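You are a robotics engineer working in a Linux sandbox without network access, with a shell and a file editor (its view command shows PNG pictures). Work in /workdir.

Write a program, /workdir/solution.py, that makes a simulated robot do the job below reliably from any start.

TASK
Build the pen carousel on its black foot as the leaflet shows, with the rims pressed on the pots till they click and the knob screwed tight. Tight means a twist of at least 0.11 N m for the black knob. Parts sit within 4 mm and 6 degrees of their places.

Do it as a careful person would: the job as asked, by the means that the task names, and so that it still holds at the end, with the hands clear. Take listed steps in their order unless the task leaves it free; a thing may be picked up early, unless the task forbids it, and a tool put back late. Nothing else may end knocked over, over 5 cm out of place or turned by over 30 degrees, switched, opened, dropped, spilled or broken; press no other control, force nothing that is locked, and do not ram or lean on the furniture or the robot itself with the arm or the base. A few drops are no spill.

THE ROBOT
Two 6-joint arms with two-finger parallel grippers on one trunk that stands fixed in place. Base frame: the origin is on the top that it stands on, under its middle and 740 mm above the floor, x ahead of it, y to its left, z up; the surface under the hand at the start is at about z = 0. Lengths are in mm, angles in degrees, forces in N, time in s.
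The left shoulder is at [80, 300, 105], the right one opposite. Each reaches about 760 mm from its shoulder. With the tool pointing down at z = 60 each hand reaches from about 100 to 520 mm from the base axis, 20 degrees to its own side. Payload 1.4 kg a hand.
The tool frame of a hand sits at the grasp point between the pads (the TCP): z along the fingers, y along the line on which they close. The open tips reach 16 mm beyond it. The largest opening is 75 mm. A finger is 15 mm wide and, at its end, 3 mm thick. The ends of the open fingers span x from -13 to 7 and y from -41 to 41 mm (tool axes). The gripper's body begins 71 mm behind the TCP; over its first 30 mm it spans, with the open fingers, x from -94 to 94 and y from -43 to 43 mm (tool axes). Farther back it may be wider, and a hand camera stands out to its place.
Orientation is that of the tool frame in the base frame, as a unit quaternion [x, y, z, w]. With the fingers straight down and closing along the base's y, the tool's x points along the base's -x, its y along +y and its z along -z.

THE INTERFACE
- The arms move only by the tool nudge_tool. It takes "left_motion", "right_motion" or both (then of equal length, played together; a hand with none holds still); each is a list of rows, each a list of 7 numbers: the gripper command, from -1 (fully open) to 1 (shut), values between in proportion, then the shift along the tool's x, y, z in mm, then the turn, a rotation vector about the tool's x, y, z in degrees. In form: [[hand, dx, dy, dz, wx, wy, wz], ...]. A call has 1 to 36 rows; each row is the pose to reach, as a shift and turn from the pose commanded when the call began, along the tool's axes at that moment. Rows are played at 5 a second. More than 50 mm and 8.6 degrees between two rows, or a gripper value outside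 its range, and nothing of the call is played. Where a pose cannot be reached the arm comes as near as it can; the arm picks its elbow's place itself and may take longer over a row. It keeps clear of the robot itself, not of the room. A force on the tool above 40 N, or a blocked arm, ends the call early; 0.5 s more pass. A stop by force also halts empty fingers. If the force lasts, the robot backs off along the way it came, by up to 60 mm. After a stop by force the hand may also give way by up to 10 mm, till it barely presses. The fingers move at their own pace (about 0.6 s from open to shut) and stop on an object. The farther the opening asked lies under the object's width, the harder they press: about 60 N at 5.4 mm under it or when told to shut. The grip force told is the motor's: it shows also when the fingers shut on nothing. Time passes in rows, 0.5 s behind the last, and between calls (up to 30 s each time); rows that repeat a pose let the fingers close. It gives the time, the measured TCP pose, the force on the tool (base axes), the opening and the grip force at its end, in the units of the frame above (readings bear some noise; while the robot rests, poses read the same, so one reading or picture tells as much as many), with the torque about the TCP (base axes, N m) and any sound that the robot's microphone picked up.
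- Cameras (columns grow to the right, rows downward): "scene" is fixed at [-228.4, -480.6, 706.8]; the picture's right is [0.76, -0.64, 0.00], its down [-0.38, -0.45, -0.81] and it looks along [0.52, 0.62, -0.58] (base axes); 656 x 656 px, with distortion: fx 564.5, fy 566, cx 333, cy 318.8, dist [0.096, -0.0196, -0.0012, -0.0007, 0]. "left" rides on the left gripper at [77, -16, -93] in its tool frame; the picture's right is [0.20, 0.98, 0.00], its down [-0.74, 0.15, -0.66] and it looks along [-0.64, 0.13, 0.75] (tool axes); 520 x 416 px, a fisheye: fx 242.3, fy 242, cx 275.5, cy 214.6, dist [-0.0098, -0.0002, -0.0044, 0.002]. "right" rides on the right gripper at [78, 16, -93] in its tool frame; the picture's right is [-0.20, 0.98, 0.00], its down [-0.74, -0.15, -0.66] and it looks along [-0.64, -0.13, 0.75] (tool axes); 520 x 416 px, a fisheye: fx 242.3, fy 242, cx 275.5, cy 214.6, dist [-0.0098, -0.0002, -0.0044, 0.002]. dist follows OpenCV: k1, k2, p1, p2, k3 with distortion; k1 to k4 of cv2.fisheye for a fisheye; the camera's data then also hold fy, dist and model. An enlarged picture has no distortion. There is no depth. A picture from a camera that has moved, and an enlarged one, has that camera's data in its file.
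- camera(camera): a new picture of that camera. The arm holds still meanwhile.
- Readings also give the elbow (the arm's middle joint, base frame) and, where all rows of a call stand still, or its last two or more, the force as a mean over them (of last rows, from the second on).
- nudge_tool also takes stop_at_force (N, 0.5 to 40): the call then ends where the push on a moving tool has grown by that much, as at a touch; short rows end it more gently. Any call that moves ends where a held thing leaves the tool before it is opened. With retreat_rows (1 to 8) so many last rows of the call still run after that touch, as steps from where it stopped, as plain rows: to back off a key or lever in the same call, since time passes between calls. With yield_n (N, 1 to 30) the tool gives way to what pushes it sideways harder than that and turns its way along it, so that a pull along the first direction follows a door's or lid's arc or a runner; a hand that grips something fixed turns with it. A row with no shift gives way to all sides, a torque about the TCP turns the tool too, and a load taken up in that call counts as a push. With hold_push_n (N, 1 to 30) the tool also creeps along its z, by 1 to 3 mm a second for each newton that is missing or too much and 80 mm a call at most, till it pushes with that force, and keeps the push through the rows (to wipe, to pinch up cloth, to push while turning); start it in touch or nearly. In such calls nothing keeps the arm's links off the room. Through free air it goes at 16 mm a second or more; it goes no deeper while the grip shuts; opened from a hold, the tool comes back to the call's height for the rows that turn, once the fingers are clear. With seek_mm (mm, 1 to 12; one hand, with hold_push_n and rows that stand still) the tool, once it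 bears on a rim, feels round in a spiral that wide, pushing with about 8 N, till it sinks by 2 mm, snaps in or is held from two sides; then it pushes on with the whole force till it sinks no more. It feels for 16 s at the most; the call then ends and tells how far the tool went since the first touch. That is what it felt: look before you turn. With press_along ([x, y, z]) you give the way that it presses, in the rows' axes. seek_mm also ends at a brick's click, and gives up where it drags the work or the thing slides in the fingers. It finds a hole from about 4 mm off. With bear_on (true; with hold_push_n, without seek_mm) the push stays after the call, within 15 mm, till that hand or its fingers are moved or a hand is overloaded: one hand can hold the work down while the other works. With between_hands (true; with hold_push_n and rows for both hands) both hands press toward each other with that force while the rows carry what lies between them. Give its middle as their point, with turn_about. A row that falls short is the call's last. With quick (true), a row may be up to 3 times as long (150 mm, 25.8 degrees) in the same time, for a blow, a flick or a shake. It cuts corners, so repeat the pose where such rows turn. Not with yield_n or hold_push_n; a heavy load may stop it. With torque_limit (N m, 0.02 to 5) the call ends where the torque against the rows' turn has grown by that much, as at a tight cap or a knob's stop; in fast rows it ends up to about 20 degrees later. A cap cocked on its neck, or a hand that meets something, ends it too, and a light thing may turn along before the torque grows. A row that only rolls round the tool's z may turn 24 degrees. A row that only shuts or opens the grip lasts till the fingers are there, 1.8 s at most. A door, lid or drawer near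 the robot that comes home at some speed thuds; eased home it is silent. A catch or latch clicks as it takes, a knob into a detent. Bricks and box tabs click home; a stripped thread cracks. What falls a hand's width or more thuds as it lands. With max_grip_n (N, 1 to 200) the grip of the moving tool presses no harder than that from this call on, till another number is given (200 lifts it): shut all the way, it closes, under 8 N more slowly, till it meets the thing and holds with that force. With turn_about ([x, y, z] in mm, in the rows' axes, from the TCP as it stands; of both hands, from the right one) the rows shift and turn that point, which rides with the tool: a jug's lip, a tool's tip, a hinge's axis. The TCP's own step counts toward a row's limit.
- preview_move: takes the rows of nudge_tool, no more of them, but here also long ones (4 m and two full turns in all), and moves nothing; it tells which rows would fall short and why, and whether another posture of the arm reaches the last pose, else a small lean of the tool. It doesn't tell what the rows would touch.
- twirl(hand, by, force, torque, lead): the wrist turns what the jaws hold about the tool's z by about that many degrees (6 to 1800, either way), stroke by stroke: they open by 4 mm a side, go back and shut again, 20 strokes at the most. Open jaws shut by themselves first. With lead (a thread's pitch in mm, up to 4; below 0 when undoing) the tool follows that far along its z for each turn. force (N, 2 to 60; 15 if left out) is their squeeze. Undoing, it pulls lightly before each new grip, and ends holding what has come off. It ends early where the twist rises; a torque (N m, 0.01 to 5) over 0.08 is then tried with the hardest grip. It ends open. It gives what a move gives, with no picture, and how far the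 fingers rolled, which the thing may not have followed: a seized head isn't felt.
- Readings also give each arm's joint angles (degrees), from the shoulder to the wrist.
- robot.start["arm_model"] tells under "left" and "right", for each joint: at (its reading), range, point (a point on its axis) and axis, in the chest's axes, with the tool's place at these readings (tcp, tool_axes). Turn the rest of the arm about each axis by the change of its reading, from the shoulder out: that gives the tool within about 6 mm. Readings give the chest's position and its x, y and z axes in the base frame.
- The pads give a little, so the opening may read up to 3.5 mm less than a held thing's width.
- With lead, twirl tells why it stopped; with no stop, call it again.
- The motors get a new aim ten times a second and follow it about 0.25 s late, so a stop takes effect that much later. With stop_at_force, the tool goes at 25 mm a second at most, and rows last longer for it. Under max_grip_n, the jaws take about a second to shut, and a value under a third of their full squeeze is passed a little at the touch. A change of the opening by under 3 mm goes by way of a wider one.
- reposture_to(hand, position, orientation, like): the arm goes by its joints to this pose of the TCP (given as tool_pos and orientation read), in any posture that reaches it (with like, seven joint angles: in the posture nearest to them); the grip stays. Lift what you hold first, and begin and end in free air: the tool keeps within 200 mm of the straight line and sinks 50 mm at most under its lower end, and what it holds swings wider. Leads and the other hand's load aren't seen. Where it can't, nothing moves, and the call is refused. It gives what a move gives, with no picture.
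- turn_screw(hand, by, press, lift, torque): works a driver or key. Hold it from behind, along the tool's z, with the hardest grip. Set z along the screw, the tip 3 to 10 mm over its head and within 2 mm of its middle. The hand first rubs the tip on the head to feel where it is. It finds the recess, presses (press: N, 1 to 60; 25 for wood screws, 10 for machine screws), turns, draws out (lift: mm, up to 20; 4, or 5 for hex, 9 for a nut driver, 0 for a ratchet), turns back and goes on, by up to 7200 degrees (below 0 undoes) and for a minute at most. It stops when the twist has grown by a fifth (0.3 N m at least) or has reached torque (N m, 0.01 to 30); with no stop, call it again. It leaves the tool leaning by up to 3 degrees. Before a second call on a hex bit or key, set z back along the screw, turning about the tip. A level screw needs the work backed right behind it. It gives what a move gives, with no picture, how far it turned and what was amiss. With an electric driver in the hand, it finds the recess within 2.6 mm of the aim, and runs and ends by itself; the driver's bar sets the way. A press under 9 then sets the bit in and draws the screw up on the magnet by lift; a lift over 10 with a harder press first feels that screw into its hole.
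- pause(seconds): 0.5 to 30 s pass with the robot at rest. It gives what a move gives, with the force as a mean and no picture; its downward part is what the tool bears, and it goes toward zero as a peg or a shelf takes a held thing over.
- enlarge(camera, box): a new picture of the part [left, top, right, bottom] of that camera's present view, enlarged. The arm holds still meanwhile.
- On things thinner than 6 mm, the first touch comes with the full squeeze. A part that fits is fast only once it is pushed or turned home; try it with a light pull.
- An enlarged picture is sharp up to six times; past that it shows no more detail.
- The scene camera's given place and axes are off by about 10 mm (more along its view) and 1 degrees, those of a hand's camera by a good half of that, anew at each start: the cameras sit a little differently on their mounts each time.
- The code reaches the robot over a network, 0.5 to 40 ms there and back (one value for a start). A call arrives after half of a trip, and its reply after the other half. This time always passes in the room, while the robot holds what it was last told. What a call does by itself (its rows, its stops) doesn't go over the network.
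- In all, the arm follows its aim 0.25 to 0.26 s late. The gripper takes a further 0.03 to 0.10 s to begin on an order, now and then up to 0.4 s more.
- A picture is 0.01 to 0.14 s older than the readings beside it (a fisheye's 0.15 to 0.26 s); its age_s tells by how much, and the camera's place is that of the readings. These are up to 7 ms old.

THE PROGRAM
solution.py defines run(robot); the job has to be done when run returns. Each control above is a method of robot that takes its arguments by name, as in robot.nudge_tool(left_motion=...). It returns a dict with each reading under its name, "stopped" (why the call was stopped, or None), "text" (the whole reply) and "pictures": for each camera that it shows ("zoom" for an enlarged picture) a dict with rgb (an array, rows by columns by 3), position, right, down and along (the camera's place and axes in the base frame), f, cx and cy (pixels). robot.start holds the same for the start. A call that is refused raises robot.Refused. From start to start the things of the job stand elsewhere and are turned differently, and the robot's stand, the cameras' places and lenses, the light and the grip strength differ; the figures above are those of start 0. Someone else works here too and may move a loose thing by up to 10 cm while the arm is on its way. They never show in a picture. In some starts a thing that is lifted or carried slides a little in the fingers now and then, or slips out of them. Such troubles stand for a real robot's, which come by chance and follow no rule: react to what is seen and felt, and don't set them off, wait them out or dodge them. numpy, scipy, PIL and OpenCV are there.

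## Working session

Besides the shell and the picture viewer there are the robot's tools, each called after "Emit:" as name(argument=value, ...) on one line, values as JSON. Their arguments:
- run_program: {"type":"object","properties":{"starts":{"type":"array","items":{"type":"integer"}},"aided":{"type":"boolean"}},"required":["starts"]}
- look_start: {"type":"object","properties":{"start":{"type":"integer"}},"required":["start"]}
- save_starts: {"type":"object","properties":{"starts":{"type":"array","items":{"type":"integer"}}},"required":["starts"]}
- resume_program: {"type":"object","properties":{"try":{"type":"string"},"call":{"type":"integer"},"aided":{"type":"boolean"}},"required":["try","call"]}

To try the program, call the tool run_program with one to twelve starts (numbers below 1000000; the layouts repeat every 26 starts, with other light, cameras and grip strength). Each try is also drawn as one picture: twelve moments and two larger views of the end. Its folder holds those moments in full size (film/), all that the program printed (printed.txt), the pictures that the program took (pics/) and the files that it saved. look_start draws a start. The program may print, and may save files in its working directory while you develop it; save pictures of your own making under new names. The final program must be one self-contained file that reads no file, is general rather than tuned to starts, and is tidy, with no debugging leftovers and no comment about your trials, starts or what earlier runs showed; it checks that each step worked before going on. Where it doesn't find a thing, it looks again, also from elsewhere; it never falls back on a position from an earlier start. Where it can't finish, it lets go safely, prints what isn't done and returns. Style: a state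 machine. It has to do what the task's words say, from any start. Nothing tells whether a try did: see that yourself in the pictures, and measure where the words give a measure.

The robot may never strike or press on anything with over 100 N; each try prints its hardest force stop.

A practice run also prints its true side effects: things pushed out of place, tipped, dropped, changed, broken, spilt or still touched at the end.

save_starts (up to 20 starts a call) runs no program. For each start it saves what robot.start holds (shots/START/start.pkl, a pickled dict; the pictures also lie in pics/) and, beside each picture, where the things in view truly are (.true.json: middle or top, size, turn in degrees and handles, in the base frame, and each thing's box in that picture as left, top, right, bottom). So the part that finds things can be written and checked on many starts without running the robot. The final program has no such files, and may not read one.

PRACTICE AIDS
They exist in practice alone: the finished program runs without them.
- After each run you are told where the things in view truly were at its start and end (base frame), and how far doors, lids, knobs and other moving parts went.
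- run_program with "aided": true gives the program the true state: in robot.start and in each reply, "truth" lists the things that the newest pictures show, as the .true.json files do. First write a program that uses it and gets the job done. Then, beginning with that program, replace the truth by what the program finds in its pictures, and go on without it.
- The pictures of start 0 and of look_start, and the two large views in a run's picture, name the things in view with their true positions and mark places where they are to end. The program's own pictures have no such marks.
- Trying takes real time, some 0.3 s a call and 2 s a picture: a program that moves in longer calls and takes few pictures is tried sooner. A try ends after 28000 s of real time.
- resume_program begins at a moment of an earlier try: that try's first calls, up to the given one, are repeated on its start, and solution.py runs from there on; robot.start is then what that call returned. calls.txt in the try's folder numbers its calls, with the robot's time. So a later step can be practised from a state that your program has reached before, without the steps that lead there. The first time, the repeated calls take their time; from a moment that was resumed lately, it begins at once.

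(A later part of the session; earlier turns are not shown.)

```bash
cd /workdir && cat src/60_arm.py src/80_scout.py
```

```text
# ---------------------------------------------------------------------------------------------
# Moving an arm
# ---------------------------------------------------------------------------------------------

class Setback(Exception):
    """Something did not go as planned."""


class Arm:
    """An arm: where its hand truly is, and how to bring it to a true pose in spite of friction."""

    WOBBLE = np.array([0.1, 0.12, 0.12, 0.2, 0.2, 0.2])
    STIFFNESS = np.array([1.4, 1.4, 1.4, 0.17, 0.17, 0.17])
    TWIST_PER_DEGREE = 0.12
    LEAD_PER_LOAD = np.outer([-0.09, 0.145], [0, 1, 0, 0, 0, 0])

    def __init__(self, robot, name, world):
        self.robot, self.name, self.world = robot, name, world
        self.side = 1 if name == "left" else -1
        self.base = arm_base(self.side)
        belief = self.belief = world.belief
        self.base_slot = belief.slot([3, 3, 3, 0.8, 0.8, 0.3])
        self.offset_slot = belief.slot([1.2, 1.5, 1.5, 2.2, 2.2, 2.2])
        self.sag_slot = belief.slot([0, 0.15, 0.25, 1.2, 1.2, 0])
        self.play_slot = belief.slot(0.1, [-0.22, -0.03, -0.03, -0.08, -0.2, -0.2])
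        self.scale_slot = belief.slot(0.6)
        self.wobble_slot = belief.slot(self.WOBBLE)
        self.joint_slots = slice(self.offset_slot.start, self.wobble_slot.stop)
        self.joints = self.home = None
        self.read(robot.start)
        self.command = self.joints.copy()
        self.lead = np.array([[-0.55, -0.7, -1.3, -1.0, -0.9, -0.7], [0.55, 0.05, 0.9, 0.95, 0.9, 0.75]])
        self.asked_opening = self.opening
        self.in_step = False
        self.direction, self.slack = np.zeros(6), np.zeros(6)
        self.camera = Camera(robot, name, belief, self)

    def read(self, reply):
        joints = np.delete(np.array(reply[self.name + "_joint angles"], float), 2)
        miss = reply[self.name + "_tool_pos"] - self.base - arm_chain(joints, self.side)[0][:3, 3]
        slope = arm_jacobian(joints, self.side)[:3]
        joints += slope.T @ np.linalg.solve(slope @ slope.T + 8 * np.eye(3), miss)
        if self.joints is not None and norm(joints - self.joints) > 0.3:
            self.belief.reset(self.wobble_slot, self.WOBBLE, keep=0.98 * math.exp(-norm(joints - self.joints) / 80))
        self.joints = joints
        self.opening = float(reply[self.name + "_grip_width"])
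        self.force = np.array(reply[self.name + "_contact_force"], float)
        self.torque = np.array(reply[self.name + "_ft_torque"], float)

    def read_pose(self):
        return shifted(arm_chain(self.joints, self.side)[0], self.base)

    def _error_terms(self, joints, slack):
        """What each joint's error grows with: nothing, its load, the motor's pull, its angle, and chance."""
        return np.array([np.ones(6), gravity_load(joints, self.side) - [0, 5, 4, 0.6, 0, 0], slack,
                         (joints - [20, 10, 100, 40, 90, 0]) * RAD, np.ones(6)])

    def _error(self, joints, slack):
        return (self._error_terms(joints, slack) * self.belief.mean[self.joint_slots].reshape(-1, 6)).sum(0)

    def _stand(self):
        return shifted(twist_pose(self.belief.mean[self.base_slot]), self.base)

    def true_joints(self):
        return self.joints + self._error(self.joints, self.slack)

    @property
    def pose(self):
        return self._stand() @ arm_chain(self.true_joints(), self.side)[0]

    def frame(self):
        joints = self.true_joints()
        hand = Frame(arm_chain(joints, self.side)[0])
        slope = np.kron(np.eye(2), hand.pose[:3, :3].T) @ arm_jacobian(joints, self.side)
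        terms = self._error_terms(self.joints, self.slack)
        hand.slope[:, self.joint_slots] = np.hstack([slope * term for term in terms])
        return Frame(make_pose(self.base)) @ self.belief.frame(self.base_slot) @ hand

    def solve(self, pose, margin=2.0, slack=0.0):
        """The joint readings at which the hand truly has this pose, or None if there are none."""
        true = arm_joints(inverse(self._stand()) @ pose, self.side)
        if true is None:
            return None
        joints = true - self._error(true - self.belief.mean[self.offset_slot], slack + np.zeros(6))
        return joints if (joints > JOINT_LOW + margin).all() and (joints < JOINT_HIGH - margin).all() else None

    def links(self, joints):
        """Balls that cover the links at these joint readings."""
        _, points, axes = arm_chain(joints + self.belief.mean[self.offset_slot], self.side)
        return link_balls(points + self.base, axes, self.side)

    def choose_home(self):
        """Chooses a pose out of the way and off the walls, from which the hand's camera still sees the foot."""
        foot, (low, high) = self.world.foot, self.world.sides
        best = heading(foot.position - self.base) + 35 * self.side if foot.known else 0
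        for bearing in np.linspace(best, 0, 10):
            self.home = stance_pose(self, np.r_[bearing, HOME[1:]])
            _, y, _, radius = self.bulk(self.home).T
            if (y - radius).min() > low + 15 and (y + radius).max() < high - 15:
                break

    def bulk(self, pose):
        """Balls that roughly cover the whole arm with its hand at a pose."""
        hand = np.c_[transform(pose, [(-35, 0, -60), (60, 0, -105)]), (90, 50)]
        return np.vstack([self.links(self.solve(pose, -20)), hand])

    def shadow_balls(self, with_camera):
        """The balls that can hide something from a camera, the fingers and palm left out."""
        hand = hand_balls(self.opening, self.side)[-15:None if with_camera else -10] + [0, 0, 0, 2]
        hand[:, :3] = transform(self.pose, hand[:, :3])
        return np.vstack([hand, self.links(self.joints) + [0, 0, 0, 6], [(*self.base[:2], 40, 50)]])

    def _take(self, reply):
        for arm in self.world.arms:
            arm.read(reply)
        self.world.heard += str(reply.get("heard") or "")
        trace("reply", self, reply)
        return reply

    def synchronise(self):
        """Gives the arm an absolute command, so that the relative ones that follow are known exactly."""
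        joints = np.clip(self.joints, JOINT_LOW + 1, JOINT_HIGH - 1)
        pose = shifted(arm_chain(joints, self.side)[0], self.base)
        try:
            self._take(self.robot.reposture_to(hand=self.name, position=pose[:3, 3].tolist(),
                                               orientation=Rotation.from_matrix(pose[:3, :3]).as_quat().tolist(),
                                               like=np.insert(joints, 2, 0).tolist()))
        except self.robot.Refused:
            return
        self.command, self.in_step = joints, True

    def _rows(self, commands):
        back = inverse(arm_chain(self.command, self.side)[0])
        grip = float(np.clip(1 - 2 * self.asked_opening / FULL_OPENING, -1, 1))
        return [[grip, *pose_twist(back @ arm_chain(joints, self.side)[0]).tolist()] for joints in commands]

    def send(self, commands, **options):
        """Plays joint commands, one for each row. Tells whether all were played."""
        commands = np.clip(commands, JOINT_LOW - [0, 0, 6, 0, 0, 0], JOINT_HIGH)
        steps = []
        for start, end in zip([self.command, *commands], commands):
            twist = pose_twist(inverse(arm_chain(start, self.side)[0]) @ arm_chain(end, self.side)[0])
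            steps += list(np.linspace(start, end, int(max(norm(twist[:3]) / 46, norm(twist[3:]) / 8.2)) + 2)[1:])
        for first in range(0, len(steps), 36):
            batch = steps[first:first + 36]
            reply = self._take(self.robot.nudge_tool(**{self.name + "_motion": self._rows(batch)}, **options))
            self.command = batch[-1]
            if reply["stopped"] or "out of reach" in reply["text"]:
                self.command, self.in_step = self.joints.copy(), False
                self.synchronise()
                return False
        return True

    def leads(self, joints):
        """How far a command must lie under (first row) or over each joint's angle to move it against friction."""
        return self.lead + self.LEAD_PER_LOAD * gravity_load(joints, self.side)

    def _commands(self, path):
        """The commands that take the joints through these readings, leading each by its friction."""
        commands, command, last = [], self.command, self.joints
        self.direction = np.zeros(6)
        for joints in path:
            moves = abs(joints - last) > np.where((joints - last) * self.direction > 0, 0, 0.09)
            self.direction = np.where(moves, np.sign(joints - last), self.direction)
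            self.slack = np.clip(self.slack + moves * (joints - last) / 0.22, -1, 1)
            last = np.where(moves, joints, last)
            command = np.where(moves, joints + np.where(self.direction < 0, *self.leads(joints)), command)
            commands.append(command)
        return commands

    def follow(self, path, free=True, rest=2, **options):
        """Moves through joint readings, then eases the motors so that friction holds the joints still.

        In free air a joint that has moved trails its command by just its friction, which is learnt from that.
        """
        before, commands = self.joints, self._commands(path)
        eased = path[-1] + self.leads(path[-1]).mean(0)
        played = self.send(commands + [commands[-1]] * rest + [eased], **options)
        if free and played:
            short = np.clip(path[-1] - self.joints, -1, 1) * (np.ptp([before, *path], axis=0) > 0.3)
            self.lead += short * (0.2 + 0.12 * self.direction * [[-1], [1]])
        return played

    def joint_path(self, poses, speed):
        """Joint readings, one for each row, that take the hand along true poses at `speed` mm a row."""
        way, last, slack = [self.joints], self.solve(self.pose, -9), self.slack
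        for pose in poses:
            joints = self.solve(pose, 0.5)
            if joints is None:
                raise Setback(f"the {self.name} arm cannot reach so far")
            slack = np.where(abs(joints - last) > 0.09, np.sign(joints - last), slack)
            last = np.where((joints - last) * slack > 0, joints, last)
            way.append(joints - self.belief.mean[self.play_slot] * slack)
        way = np.array(way)
        hands = [arm_chain(joints, self.side)[0] for joints in way]
        twists = np.array([pose_twist(inverse(a) @ b) for a, b in zip(hands, hands[1:])])
        lengths = np.max([norm(twists[:, :3], axis=1), 5 * norm(twists[:, 3:], axis=1),
                          3.5 * abs(np.diff(way, axis=0)).max(1)], 0)
        marks = np.r_[0, np.cumsum(lengths + 1e-6)]
        count = math.ceil(marks[-1] / speed) + 2
        pace = np.minimum(np.minimum(np.arange(1, count + 1) / 2, (np.arange(count, 0, -1) - 0.6) / 2.8), 1)
        stops = np.cumsum(pace) / pace.sum() * marks[-1]
        return np.stack([np.interp(stops, marks, column) for column in way.T], 1)

    def glide(self, poses, speed, **options):
        return self.follow(self.joint_path(poses, speed), **options)

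    def straight(self, pose, speed, **options):
        return self.glide(stance_line(self, pose_stance(self, self.pose), pose_stance(self, pose), 5), speed, **options)

    def rise(self, height, speed=12):
        """Goes straight up, as far as that is within reach."""
        poses = [shifted(self.pose, step * UP) for step in np.linspace(0, height, int(height / 5) + 2)[1:]]
        poses = list(itertools.takewhile(lambda pose: self.solve(pose, 0.5) is not None, poses))
        if poses:
            self.glide(poses, speed, free=False)

    def travel(self, pose):
        """Goes to a pose by a free way."""
        load = self.load
        legs = Planner(self.world, self, max(self.opening, self.asked_opening), self.world.layout(), load=load).way(pose)
        trace("travel", self.name, pose_stance(self, pose), legs and [len(leg) for leg in legs])
        if legs is None:
            raise Setback(f"the {self.name} arm has no free way")
        if not self.in_step:
            self.synchronise()
        for leg in legs:
            played = self.glide(leg, 28 if load else 38)
            self.check_grip()
            if not played or norm(self.miss(leg[-1])) > 20:
                raise Setback(f"the {self.name} arm was held up on its way")

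    def go_home(self):
        if norm(self.miss(self.home)) > 20:
            self.travel(self.home)

    @property
    def load(self):
        return next((thing for thing in self.world.things if thing.carrier is self), None)

    def grips(self, kind):
        return -5 < self.opening - kind.width < 3

    def check_grip(self):
        if self.load and not self.grips(self.load.kind):
            raise Setback(f"the {self.load.kind.name} has slipped out of the fingers")

    def miss(self, pose, point=PAD):
        """From where a point of the hand (tool axes) is to where this pose would put it."""
        return transform(pose, point) - transform(self.pose, point)

    def settle(self, pose, point=PAD, within=0.7, tries=4):
        """Brings a point of the hand to its place, the last bit with the wrist alone. Gives the level miss."""
        for _ in range(tries):
            miss, turn = self.miss(pose, point), norm(pose_twist(inverse(self.pose) @ pose)[3:])
            trace("settle", _, miss, round(turn, 1))
            if norm(miss) > 3.5 or abs(miss[2]) > 0.8 + within or turn > 1 + within:
                self.glide([pose], 8)
            elif norm(miss[:2]) > within:
                step = np.zeros(6)
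                step[3:5] = np.linalg.lstsq(self._slope(point)[:2, 3:5], miss[:2], rcond=0.2)[0]
                self.follow([self.joints + share * step for share in (0.6, 0.9)])
            else:
                break
        trace("settled", self.miss(pose, point))
        return norm(self.miss(pose, point)[:2])

    def _slope(self, point):
        """How a point of the hand moves with each joint, in mm for a degree."""
        slope = arm_jacobian(self.true_joints(), self.side)
        return slope[:3] + np.cross(slope[3:].T, self.pose[:3, :3] @ point).T * RAD

    def push(self, joints, force, point):
        """Strains the soft joints from these readings so that a point of the hand pushes with a force."""
        strain = force @ self._slope(point) / RAD / 1000 / self.STIFFNESS
        leads = self.leads(joints)
        lead = np.where([0, 1, 1, 0, 0, 0], np.where(strain < 0, *leads), leads.mean(0))
        self.send([self.command + share * (joints + lead + strain - self.command) for share in (0.3, 0.6, 0.85, 1)])

    def relax(self):
        self.send(np.linspace(self.command, self.joints + self.leads(self.joints).mean(0), 4)[1:])

    def set_opening(self, opening):
        self.asked_opening = min(opening, FULL_OPENING)
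        return self.send([self.command] * 3)

    def shut(self, squeeze):
        self.asked_opening = 0.0
        return self.send([self.command] * 5, max_grip_n=squeeze)


# ---------------------------------------------------------------------------------------------
# Finding the parts
# ---------------------------------------------------------------------------------------------

class Scout:
    """Looks for the parts whose places aren't known, and has each find confirmed by a second camera."""

    TILE = 150.0

    def __init__(self, world):
        self.world = world
        spots = np.array([(x, y, 0) for x in np.arange(0, 800, SPOT_STEP) for y in np.arange(-700, 701, SPOT_STEP)])
        self.spots = spots[cdist(spots, [arm.base for arm in world.arms]).min(1) < 740]
        self.mistakes = []

    def missing(self):
        return [thing for thing in self.world.things if not thing.known]

    def middle(self):
        known = self.world.known()
        return np.mean([thing.position for thing in known], 0) if known else np.array([350.0, 0, 0])

    def _occupied(self, kind, position):
        return (any(norm((thing.position - position)[:2]) < 0.8 * (thing.kind.radius + kind.radius)
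                    for thing in self.world.known() if thing.position[2] < kind.height)
                or sum(kind is other and norm(position - place) < 20 for other, place in self.mistakes) > 1)

    def scan(self, view, spots):
        """Takes the best candidates in a picture for the missing parts."""
        kinds = dict.fromkeys(thing.kind for thing in self.missing())
        found = [(quality, kind, pose) for kind in kinds for quality, pose in self.world.candidates(view, kind, spots)]
        for quality, kind, pose in sorted(found, key=lambda item: -item[0]):
            thing = next((thing for thing in self.missing() if thing.kind is kind), None)
            if thing and quality > 0.5 and not self._occupied(kind, pose[:3, 3]):
                trace("found", kind.name, pose[:2, 3], round(quality, 2))
                thing.put(pose, [20, 20, 0.2, 0.15, 0.15, 3 * (kind is TURNTABLE)])
                if not self.world.track(view, thing):
                    thing.forget()

    def scan_tiles(self, camera, spots):
        """Goes over the spots in enlarged pictures, in their order."""
        spots = spots[camera.lens.shows(transform(inverse(camera.frame().pose), spots))]
        spots = spots[~self.world.screen(camera)(spots + 15 * UP)]
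        while len(spots) and self.missing():
            near = spots[norm(spots - spots[0], axis=1) < 1.5 * self.TILE]
            inside = norm(spots - (near.mean(0) + spots[0]) / 2, axis=1) < self.TILE
            corners = (spots[inside, None] + box_corners((-40, 40), (-40, 40), (0, 60))).reshape(-1, 3)
            self.scan(camera.close_up(corners), self.spots[cdist(self.spots, spots[inside]).min(1) < 1.1 * SPOT_STEP])
            spots = spots[~inside]

    def confirm(self):
        """Drops the finds that no second camera bears out."""
        for thing in self.world.known():
            if len(thing.witnesses) < 2 and self.world.inspect(thing, witnesses=2) is False:
                trace("dropped", thing.kind.name, thing.position)
                self.mistakes.append((thing.kind, thing.position))
                thing.forget()
        self.world.draw_fence()

    def around(self, middles, radius):
        gaps = cdist(self.spots[:, :2], np.array(middles)[:, :2]).min(1)
        return self.spots[np.argsort(gaps)][:np.sum(gaps < radius)]

    def look_from(self, arm, turn, distance, height, swivel, tilt):
        """Looks with a hand's camera from a stance toward the parts, or one farther out if that isn't free."""
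        world = self.world
        planner = Planner(world, arm, arm.opening, world.layout())
        bearing = heading(self.middle() - arm.base) + turn * arm.side
        for farther in (0, 40, 80, 120):
            pose = stance_pose(arm, [bearing, distance + farther, height, swivel * arm.side, tilt, 0])
            if planner.check(pose)[0] > 15 and planner.way(pose):
                arm.travel(pose)
                self.look_round(arm)
                return

    def look_round(self, arm):
        view = arm.camera.wide()
        self.world.track_all(view)
        self.scan(view, self.around([self.middle()], 450))

    def survey(self):
        """Finds the parts in the scene camera, then lets each hand look at them, which calibrates it."""
        world = self.world
        self.scan(world.scene.wide(), self.spots)
        self.scan_tiles(world.scene, self.around([self.middle()], 330 if len(world.known()) > 3 else 900))
        for arm in world.arms:
            self.look_from(arm, 8, 175, 245, 0, 35)
            self.look_from(arm, -12, 200, 215, 20, 22)
            arm.go_home()
            self.look_round(arm)
        self.confirm()

    def search(self):
        """Looks for missing parts: where they were last, then all round, then from other places."""
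        world = self.world
        hints = [thing.last_seen for thing in self.missing() if thing.last_seen is not None]
        for spots in ([self.around(hints, 140)] if hints else []) + [self.around([self.middle()], 380)]:
            for camera in world.cameras:
                if self.missing():
                    self.scan_tiles(camera, spots)
                    self.confirm()
        for arm in sorted(world.arms, key=lambda arm: norm(arm.base - self.middle())):
            far = min(norm(self.middle() - arm.base), 400)
            for turn, distance, swivel in ((0, 175, 0), (-35, 220, 0), (35, 220, 0), (-25, far, 45), (25, far, -45)):
                if self.missing():
                    world.other(arm).go_home()
                    self.look_from(arm, turn, distance, 235, swivel, 35 if swivel else 25)
                    self.scan_tiles(world.scene, self.around(hints or [self.middle()], 140 if hints else 330))
                    self.confirm()
        self.mistakes.clear()
```

```bash
cd /workdir && cat src/70_planner.py
```

```text
# ---------------------------------------------------------------------------------------------
# Finding a free way
# ---------------------------------------------------------------------------------------------

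HOVER = 14.0
AWKWARD = 3.0
HOME = np.array([0.0, 175, 245, 0, 35, 0])


def pose_stance(arm, pose):
    """A hand's pose as a stance: the pads' bearing, distance and height from the arm, swivel, tilt and roll."""
    pad = transform(pose, PAD)
    azimuth, tilt, roll = Rotation.from_matrix(pose[:3, :3] @ rot_x(180)).as_euler("ZYX", degrees=True)
    bearing = heading(pad - arm.base)
    return np.array([bearing, norm((pad - arm.base)[:2]), pad[2], wrap(azimuth - bearing - 180), tilt, roll])


def stance_pose(arm, stance):
    bearing, distance, height, swivel, tilt, roll = stance
    rotation = hand_rotation(bearing + 180 + swivel, tilt, roll)
    return make_pose(arm.base * [1, 1, 0] + rot_z(bearing) @ [distance, 0, height] - rotation @ PAD, rotation)


def stance_gap(a, b):
    """About how far the hand's farthest corner travels between stances."""
    change = abs(a - b)
    around = change[..., 0] * RAD * np.maximum((a[..., 1] + b[..., 1]) / 2, 150)
    return np.hypot(around, norm(change[..., 1:3], axis=-1)) + 1.5 * norm(change[..., 3:], axis=-1)


def stance_line(arm, a, b, step=10):
    return [stance_pose(arm, stance) for stance in np.linspace(a, b, int(stance_gap(a, b) / step) + 2)[1:]]


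def pick_pose(kind, position, azimuth, tilt, height=0.0):
    """The hand's pose at a height over its grip on a part. A hand that reaches far out comes in at a slant."""
    way = UP + 0.3 * (tilt > 42) * rot_z(azimuth)[:, 0]
    return hand_pose(position + kind.grip_height * UP + height * way, azimuth, tilt)


class Planner:
    """Keeps one arm, and what it carries, clear of everything else; `alone` has the other arm at its home."""

    CLUTTER = 22

    def __init__(self, world, arm, opening, layout, ignore=(), load=None, alone=False):
        self.arm = arm
        self.hand = hand_balls(opening, arm.side)
        self.body = slice(2 * len(FINGER_BALLS), len(self.hand))
        if load:
            skin = transform(inverse(arm.pose) @ load.pose, load.kind.skin)
            self.hand = np.vstack([self.hand, np.c_[skin, np.full(len(skin), 1 + load.kind.radius / 25)]])
        self.columns = np.array([(0, 0, 28, 2000), (0, 0, 52, 80)] + [(*a.base[:2], 48, 130) for a in world.arms]
                                + [column for thing, pose in layout.items() if thing not in ignore
                                   for column in thing.kind.columns(pose)])
        other = world.other(arm)
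        self.other = other.bulk(other.home if alone else other.pose)
        self.fence, self.sides = world.fence, world.sides

    def _gaps(self, balls, columns):
        beside = norm(balls[:, None, :2] - columns[:, :2], axis=2) - columns[:, 2]
        above = balls[:, 2:3] - columns[:, 3]
        to_columns = np.hypot(np.maximum(beside, 0), np.maximum(above, 0)).min(1)
        return np.minimum(to_columns, ball_gaps(balls[:, :3], self.other)) - balls[:, 3]

    def check(self, pose):
        """The smallest gap round the arm at a pose (below 0 if it can't be there), and how awkward the pose is."""
        joints = self.arm.solve(pose)
        if joints is None:
            return -99.0, 0.0
        hand, links = np.c_[transform(pose, self.hand[:, :3]), self.hand[:, 3]], self.arm.links(joints)
        gaps = self._gaps(hand, self.columns)
        gaps[self.body] -= 2
        floor = (hand[self.body, 2] - hand[self.body, 3]).min()
        _, y, _, radius = np.vstack([hand, links]).T
        wall = (np.minimum(y - self.sides[0], self.sides[1] - y) - radius).min()
        gap = min(gaps.min(), self._gaps(links[4:], self.columns).min() - 5, floor, wall,
                  own_gap(joints, self.arm.side) - 10)
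        outside = ((hand[:, :2] @ self.fence[:, :2].T + self.fence[:, 2]).max(1) + hand[:, 3]).max()
        cramp = np.minimum(joints - JOINT_LOW, JOINT_HIGH - joints).min()
        return gap, float(2 * ramp(floor, self.CLUTTER + 10, self.CLUTTER - 5) + 6 * ramp(outside, 35, 125)
                          + 2 * ramp(cramp, 10, 2) ** 2)

    def cost(self, poses):
        """The cost of the worst of these poses."""
        worst = 0.0
        for pose in poses:
            gap, awkward = self.check(pose)
            if gap < 1.5:
                return math.inf
            worst = max(worst, awkward + 5 * float(ramp(gap, 18, 0)) ** 2)
        return worst

    def _line_cost(self, a, b, least):
        cost = 0.0
        poses = stance_line(self.arm, a, b)
        for pose in poses[3::4] + [pose for index, pose in enumerate(poses) if index % 4 != 3]:
            gap, awkward = self.check(pose)
            if gap < least:
                return math.inf
            cost += 0.3 * awkward + 4 * float(ramp(gap, 35, 5)) ** 2
        return cost / len(poses)

    def way(self, goal):
        """Poses that lead from where the hand is to a goal, or None."""
        ends = [pose_stance(self.arm, pose) for pose in (self.arm.pose, goal)]
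        gaps = [self.check(pose)[0] for pose in (self.arm.pose, goal)]
        if gaps[1] < 0:
            return None
        least = max(min(12, gaps[0] - 1, gaps[1] - 1), -5)
        nodes = [end + [0, -back, rise, 0, lean_back, 0] for end in ends for rise in (30, 70, 120, 180)
                 for back, lean_back in ((0, 0), (0, 15), (50, 0))]
        bearings = np.linspace(ends[0][0], ends[1][0], 3)
        nodes += [np.array([bearing, distance, height, 0, tilt, 0]) for bearing in bearings
                  for distance in (200, 300, 420) for height, tilt in ((150, 25), (230, 35), (300, 50))]
        nodes = np.array(ends + [node for node in nodes if self.check(stance_pose(self.arm, node))[0] > least])
        costs = stance_gap(nodes[:, None], nodes) + 25
        checked = set()
        while True:
            _, before = dijkstra(costs, indices=1, return_predecessors=True)
            if before[0] < 0:
                return None
            route = [0]
            while route[-1] != 1:
                route.append(before[route[-1]])
            legs = list(zip(route, route[1:]))
            fresh = [leg for leg in legs if frozenset(leg) not in checked]
            if not fresh:
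                return [stance_line(self.arm, nodes[a], nodes[b]) for a, b in legs]
            a, b = fresh[0]
            checked.add(frozenset((a, b)))
            costs[a, b] = costs[b, a] = costs[a, b] * (1 + self._line_cost(nodes[a], nodes[b], least))


@dataclass
class Step:
    """Where a part goes: to `seat`, in the axes of the part of an earlier step or (None) of the table.

    It begins to engage `depth` above its seat.
    """

    kind: Kind
    after: object
    seat: np.ndarray
    depth: float
    thing: Thing | None = None
    done: bool = False

    @property
    def support(self):
        return self.after and self.after.thing

    def target(self, layout):
        return transform(layout[self.support], self.seat) if self.after else self.seat


@dataclass
class Grasp:
    """How a part is moved: the hand's tilt and its azimuth at both ends.

    It is let go `slide` over its seat; the hand can turn the knob by `sweep` to either side.
    """

    cost: float
    thing: Thing = None
    arm: Arm = None
    tilt: float = 0.0
    pick_azimuth: float = 0.0
    place_azimuth: float = 0.0
    slide: float = 0.0
    sweep: float = 0.0
    pick_cost: float = math.inf
    step: Step = None


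class GraspPlanner:
    """Chooses the arm and the hand's angles for moving a part, with the parts laid out as given."""

    TILTS = (0, 10, 15, 20, 25, 30, 35, 40, 45, 48, 51, 53)
    SWIVELS = sorted(range(-120, 121, 15), key=abs)

    def __init__(self, world, layout):
        self.world, self.layout = world, layout

    def _azimuths(self, arm, position):
        bearing = 15 * round(heading(position - arm.base) / 15)
        return [(bearing + 180 + swivel, (swivel / 90) ** 2) for swivel in self.SWIVELS]

    def picks(self, thing, arm, tilt, limit, ignore=()):
        """Yields (cost, azimuth) for the ways to pick a part up that cost less than `limit`."""
        kind, position = thing.kind, self.layout[thing][:3, 3]
        planner = Planner(self.world, arm, kind.opening, self.layout, (thing, *ignore), alone=True)
        for azimuth, cost in self._azimuths(arm, position):
            if cost < limit:
                cost += planner.cost(pick_pose(kind, position, azimuth, tilt, height) for height in (0, 32, 16))
                if cost < limit:
                    yield cost, azimuth

    def places(self, thing, step, arm, tilt, limit):
        """Yields (cost, azimuth, slide, sweep). The first parts slide the last way down, as the post meets the palm."""
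        kind, position = thing.kind, step.target(self.layout)
        ignore = (thing, *(self.world.all(DISH) if kind is COLLAR and step.support else ()),
                  *([step.support] if kind is RIM else ()))
        planner = Planner(self.world, arm, kind.opening, self.layout, ignore, alone=True)
        pad = position + kind.grip_height * UP

        def cost_at(azimuths, heights):
            return planner.cost(hand_pose(pad + height * UP, azimuth, tilt) for azimuth in azimuths for height in heights)

        for azimuth, cost in self._azimuths(arm, position):
            if cost >= limit:
                return
            slide = sweep = 0
            if kind in (RING, TURNTABLE) and step.support:
                slide = next((height for height in range(0, 100, 4)
                              if planner.check(hand_pose(pad + height * UP, azimuth, tilt))[0] > 4), 100)
            cost += slide / 40 + cost_at([azimuth], np.linspace(step.depth + HOVER + 6, slide + 12 * (slide > 0), 4))
            if kind is KNOB and step.support and cost < limit:
                extra, sweep = min((cost_at(azimuth + np.linspace(-half - 3, half + 3, 7), (0, step.depth)) + 240 / half - 4, half)
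                                   for half in (60, 50, 40, 25))
                cost += extra
            if cost < limit:
                yield cost, azimuth, slide, sweep

    def best(self, thing, step, enough=0.0):
        """The cheapest way to bring a part to a step's seat; the search ends early at one that is cheap enough."""
        best = Grasp(math.inf)
        ideal = 10 if thing.kind is RIM else 28
        for tilt, arm in itertools.product(sorted(self.TILTS, key=lambda tilt: abs(tilt - ideal)), self.world.arms):
            base = ((tilt - ideal) / 25) ** 2 + norm(step.target(self.layout) - arm.base) / 1500
            picks = sorted(self.picks(thing, arm, tilt, best.cost - base))
            places = list(self.places(thing, step, arm, tilt, best.cost - base - picks[0][0])) if picks else []
            for (pick, start), (place, end, slide, sweep) in itertools.product(picks, places):
                cost = base + pick + place + (thing.kind is TURNTABLE) * abs(wrap(end - start, 120)) / 5
                if cost < best.cost:
                    best = Grasp(cost, thing, arm, tilt, start, end, slide, sweep, pick, step)
            if best.pick_cost < enough:
                break
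        return best

    def choose(self, step, things, enough):
        """The grasp for a step. Of like parts, those near the foot go first, as they get harder to reach."""
        grasps = []
        for thing in sorted(things, key=lambda thing: norm(self.layout[thing][:3, 3] - self.world.foot.position)):
            grasps.append(self.best(thing, step, enough))
            if grasps[-1].pick_cost < AWKWARD:
                return grasps[-1]
            grasps[-1].thing = thing
        return min(grasps, key=lambda grasp: grasp.cost)

    def free_spots(self, thing):
        """Spots on the table with room for a part, the roomiest and handiest first."""
        foot = self.world.foot.position
        spots = np.array([foot * [1, 1, 0] + (x, y, 0) for x in range(-300, 301, 25) for y in range(-300, 301, 25)])
        columns = np.array([(0, 0, 60, 0), (*foot[:2], TURNTABLE.radius + 10, 0)]
                           + [(*arm.base[:2], 110, 0) for arm in self.world.arms]
                           + [column for other, pose in self.layout.items() if other is not thing
                              for column in other.kind.columns(pose)])
        room = (cdist(spots[:, :2], columns[:, :2]) - columns[:, 2]).min(1) - thing.kind.radius
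        inside = -(spots[:, :2] @ self.world.ground[:, :2].T + self.world.ground[:, 2]).max(1) - thing.kind.radius
        arm = min(self.world.arms, key=lambda arm: norm(arm.base - foot))
        costs = abs(norm((spots - arm.base)[:, :2], axis=1) - 350) / 100 - np.minimum(room, 60) / 20 - np.minimum(inside, 30) / 30
        chosen = []
        for index in np.argsort(costs):
            if room[index] > 18 and inside[index] > 0 and all(norm(spots[index] - spot) > 40 for spot in chosen):
                chosen.append(spots[index])
        return chosen[:16]

    def set_aside(self, thing, worth):
        """The best way to move a part to a free spot, with `worth(pose)` as the further cost of having it there."""
        best, least = None, math.inf
        for spot in self.free_spots(thing):
            later = worth(make_pose(spot))
            if later < least:
                grasp = self.best(thing, Step(thing.kind, None, spot, 0), enough=1)
                if later + grasp.cost < least:
                    best, least = grasp, later + grasp.cost
                    if least - grasp.pick_cost < 2:
                        break
        return best

    def can_pick(self, thing, ignore=()):
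        return any(next(self.picks(thing, arm, tilt, math.inf, ignore), None)
                   for tilt, arm in itertools.product(self.TILTS, self.world.arms))


def forecast(world, steps):
    """Plays the open steps through in thought. Yields each with its grasp and the layout at its turn."""
    layout = world.layout()
    loose = [thing for thing in layout if not thing.built_in]
    for step in steps:
        things = [thing for thing in loose if thing.kind is step.kind]
        if step.done or not things or step.support is None:
            continue
        grasp = GraspPlanner(world, layout).choose(step, things, enough=1)
        step.thing = grasp.thing
        yield step, grasp, layout
        loose.remove(step.thing)
        layout = {**layout, step.thing: make_pose(step.target(layout), layout[step.thing][:3, :3])}


def next_grasp(world, steps, may_clear):
    """The next move: the leaflet's next step, or first setting aside a part that would be hard to get at."""
    now = GraspPlanner(world, world.layout())
    current = next(step for step in steps if not step.done)
    for step, grasp, layout in forecast(world, steps) if may_clear else ():
        thing = step.thing
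        reach = norm((thing.position - world.foot.position)[:2]) - thing.kind.radius
        crowds = current.kind is TURNTABLE and step is not current and thing.kind.height > 20 and reach < TURNTABLE.radius + 7
        trace("forecast", thing.kind.name, round(grasp.pick_cost, 1), crowds) if crowds or grasp.pick_cost > 1 else 0
        if not crowds and grasp.pick_cost < AWKWARD or (step is current and grasp.cost < math.inf):
            continue
        if now.can_pick(thing):
            movers = [thing]
        else:
            movers = [other for other in now.layout if not other.built_in and other.kind not in (TURNTABLE, current.kind)
                      and other is not thing and norm(other.position - thing.position) < 220 and now.can_pick(thing, [other])]
        for mover in movers:
            def worth(pose):
                cost = GraspPlanner(world, {**layout, mover: pose}).best(thing, step, enough=0.5).pick_cost
                return cost if cost < AWKWARD else math.inf if mover is thing else 3

            aside = now.set_aside(mover, worth)
            if aside and (crowds or aside.pick_cost < grasp.pick_cost - 1):
                return aside
    things = [thing for thing in now.layout if thing.kind is current.kind and not thing.built_in]
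    grasp = now.choose(current, things, enough=0)
    if grasp.cost == math.inf:
        raise Setback(f"no hand can bring the {current.kind.name} to its place")
    return grasp
```

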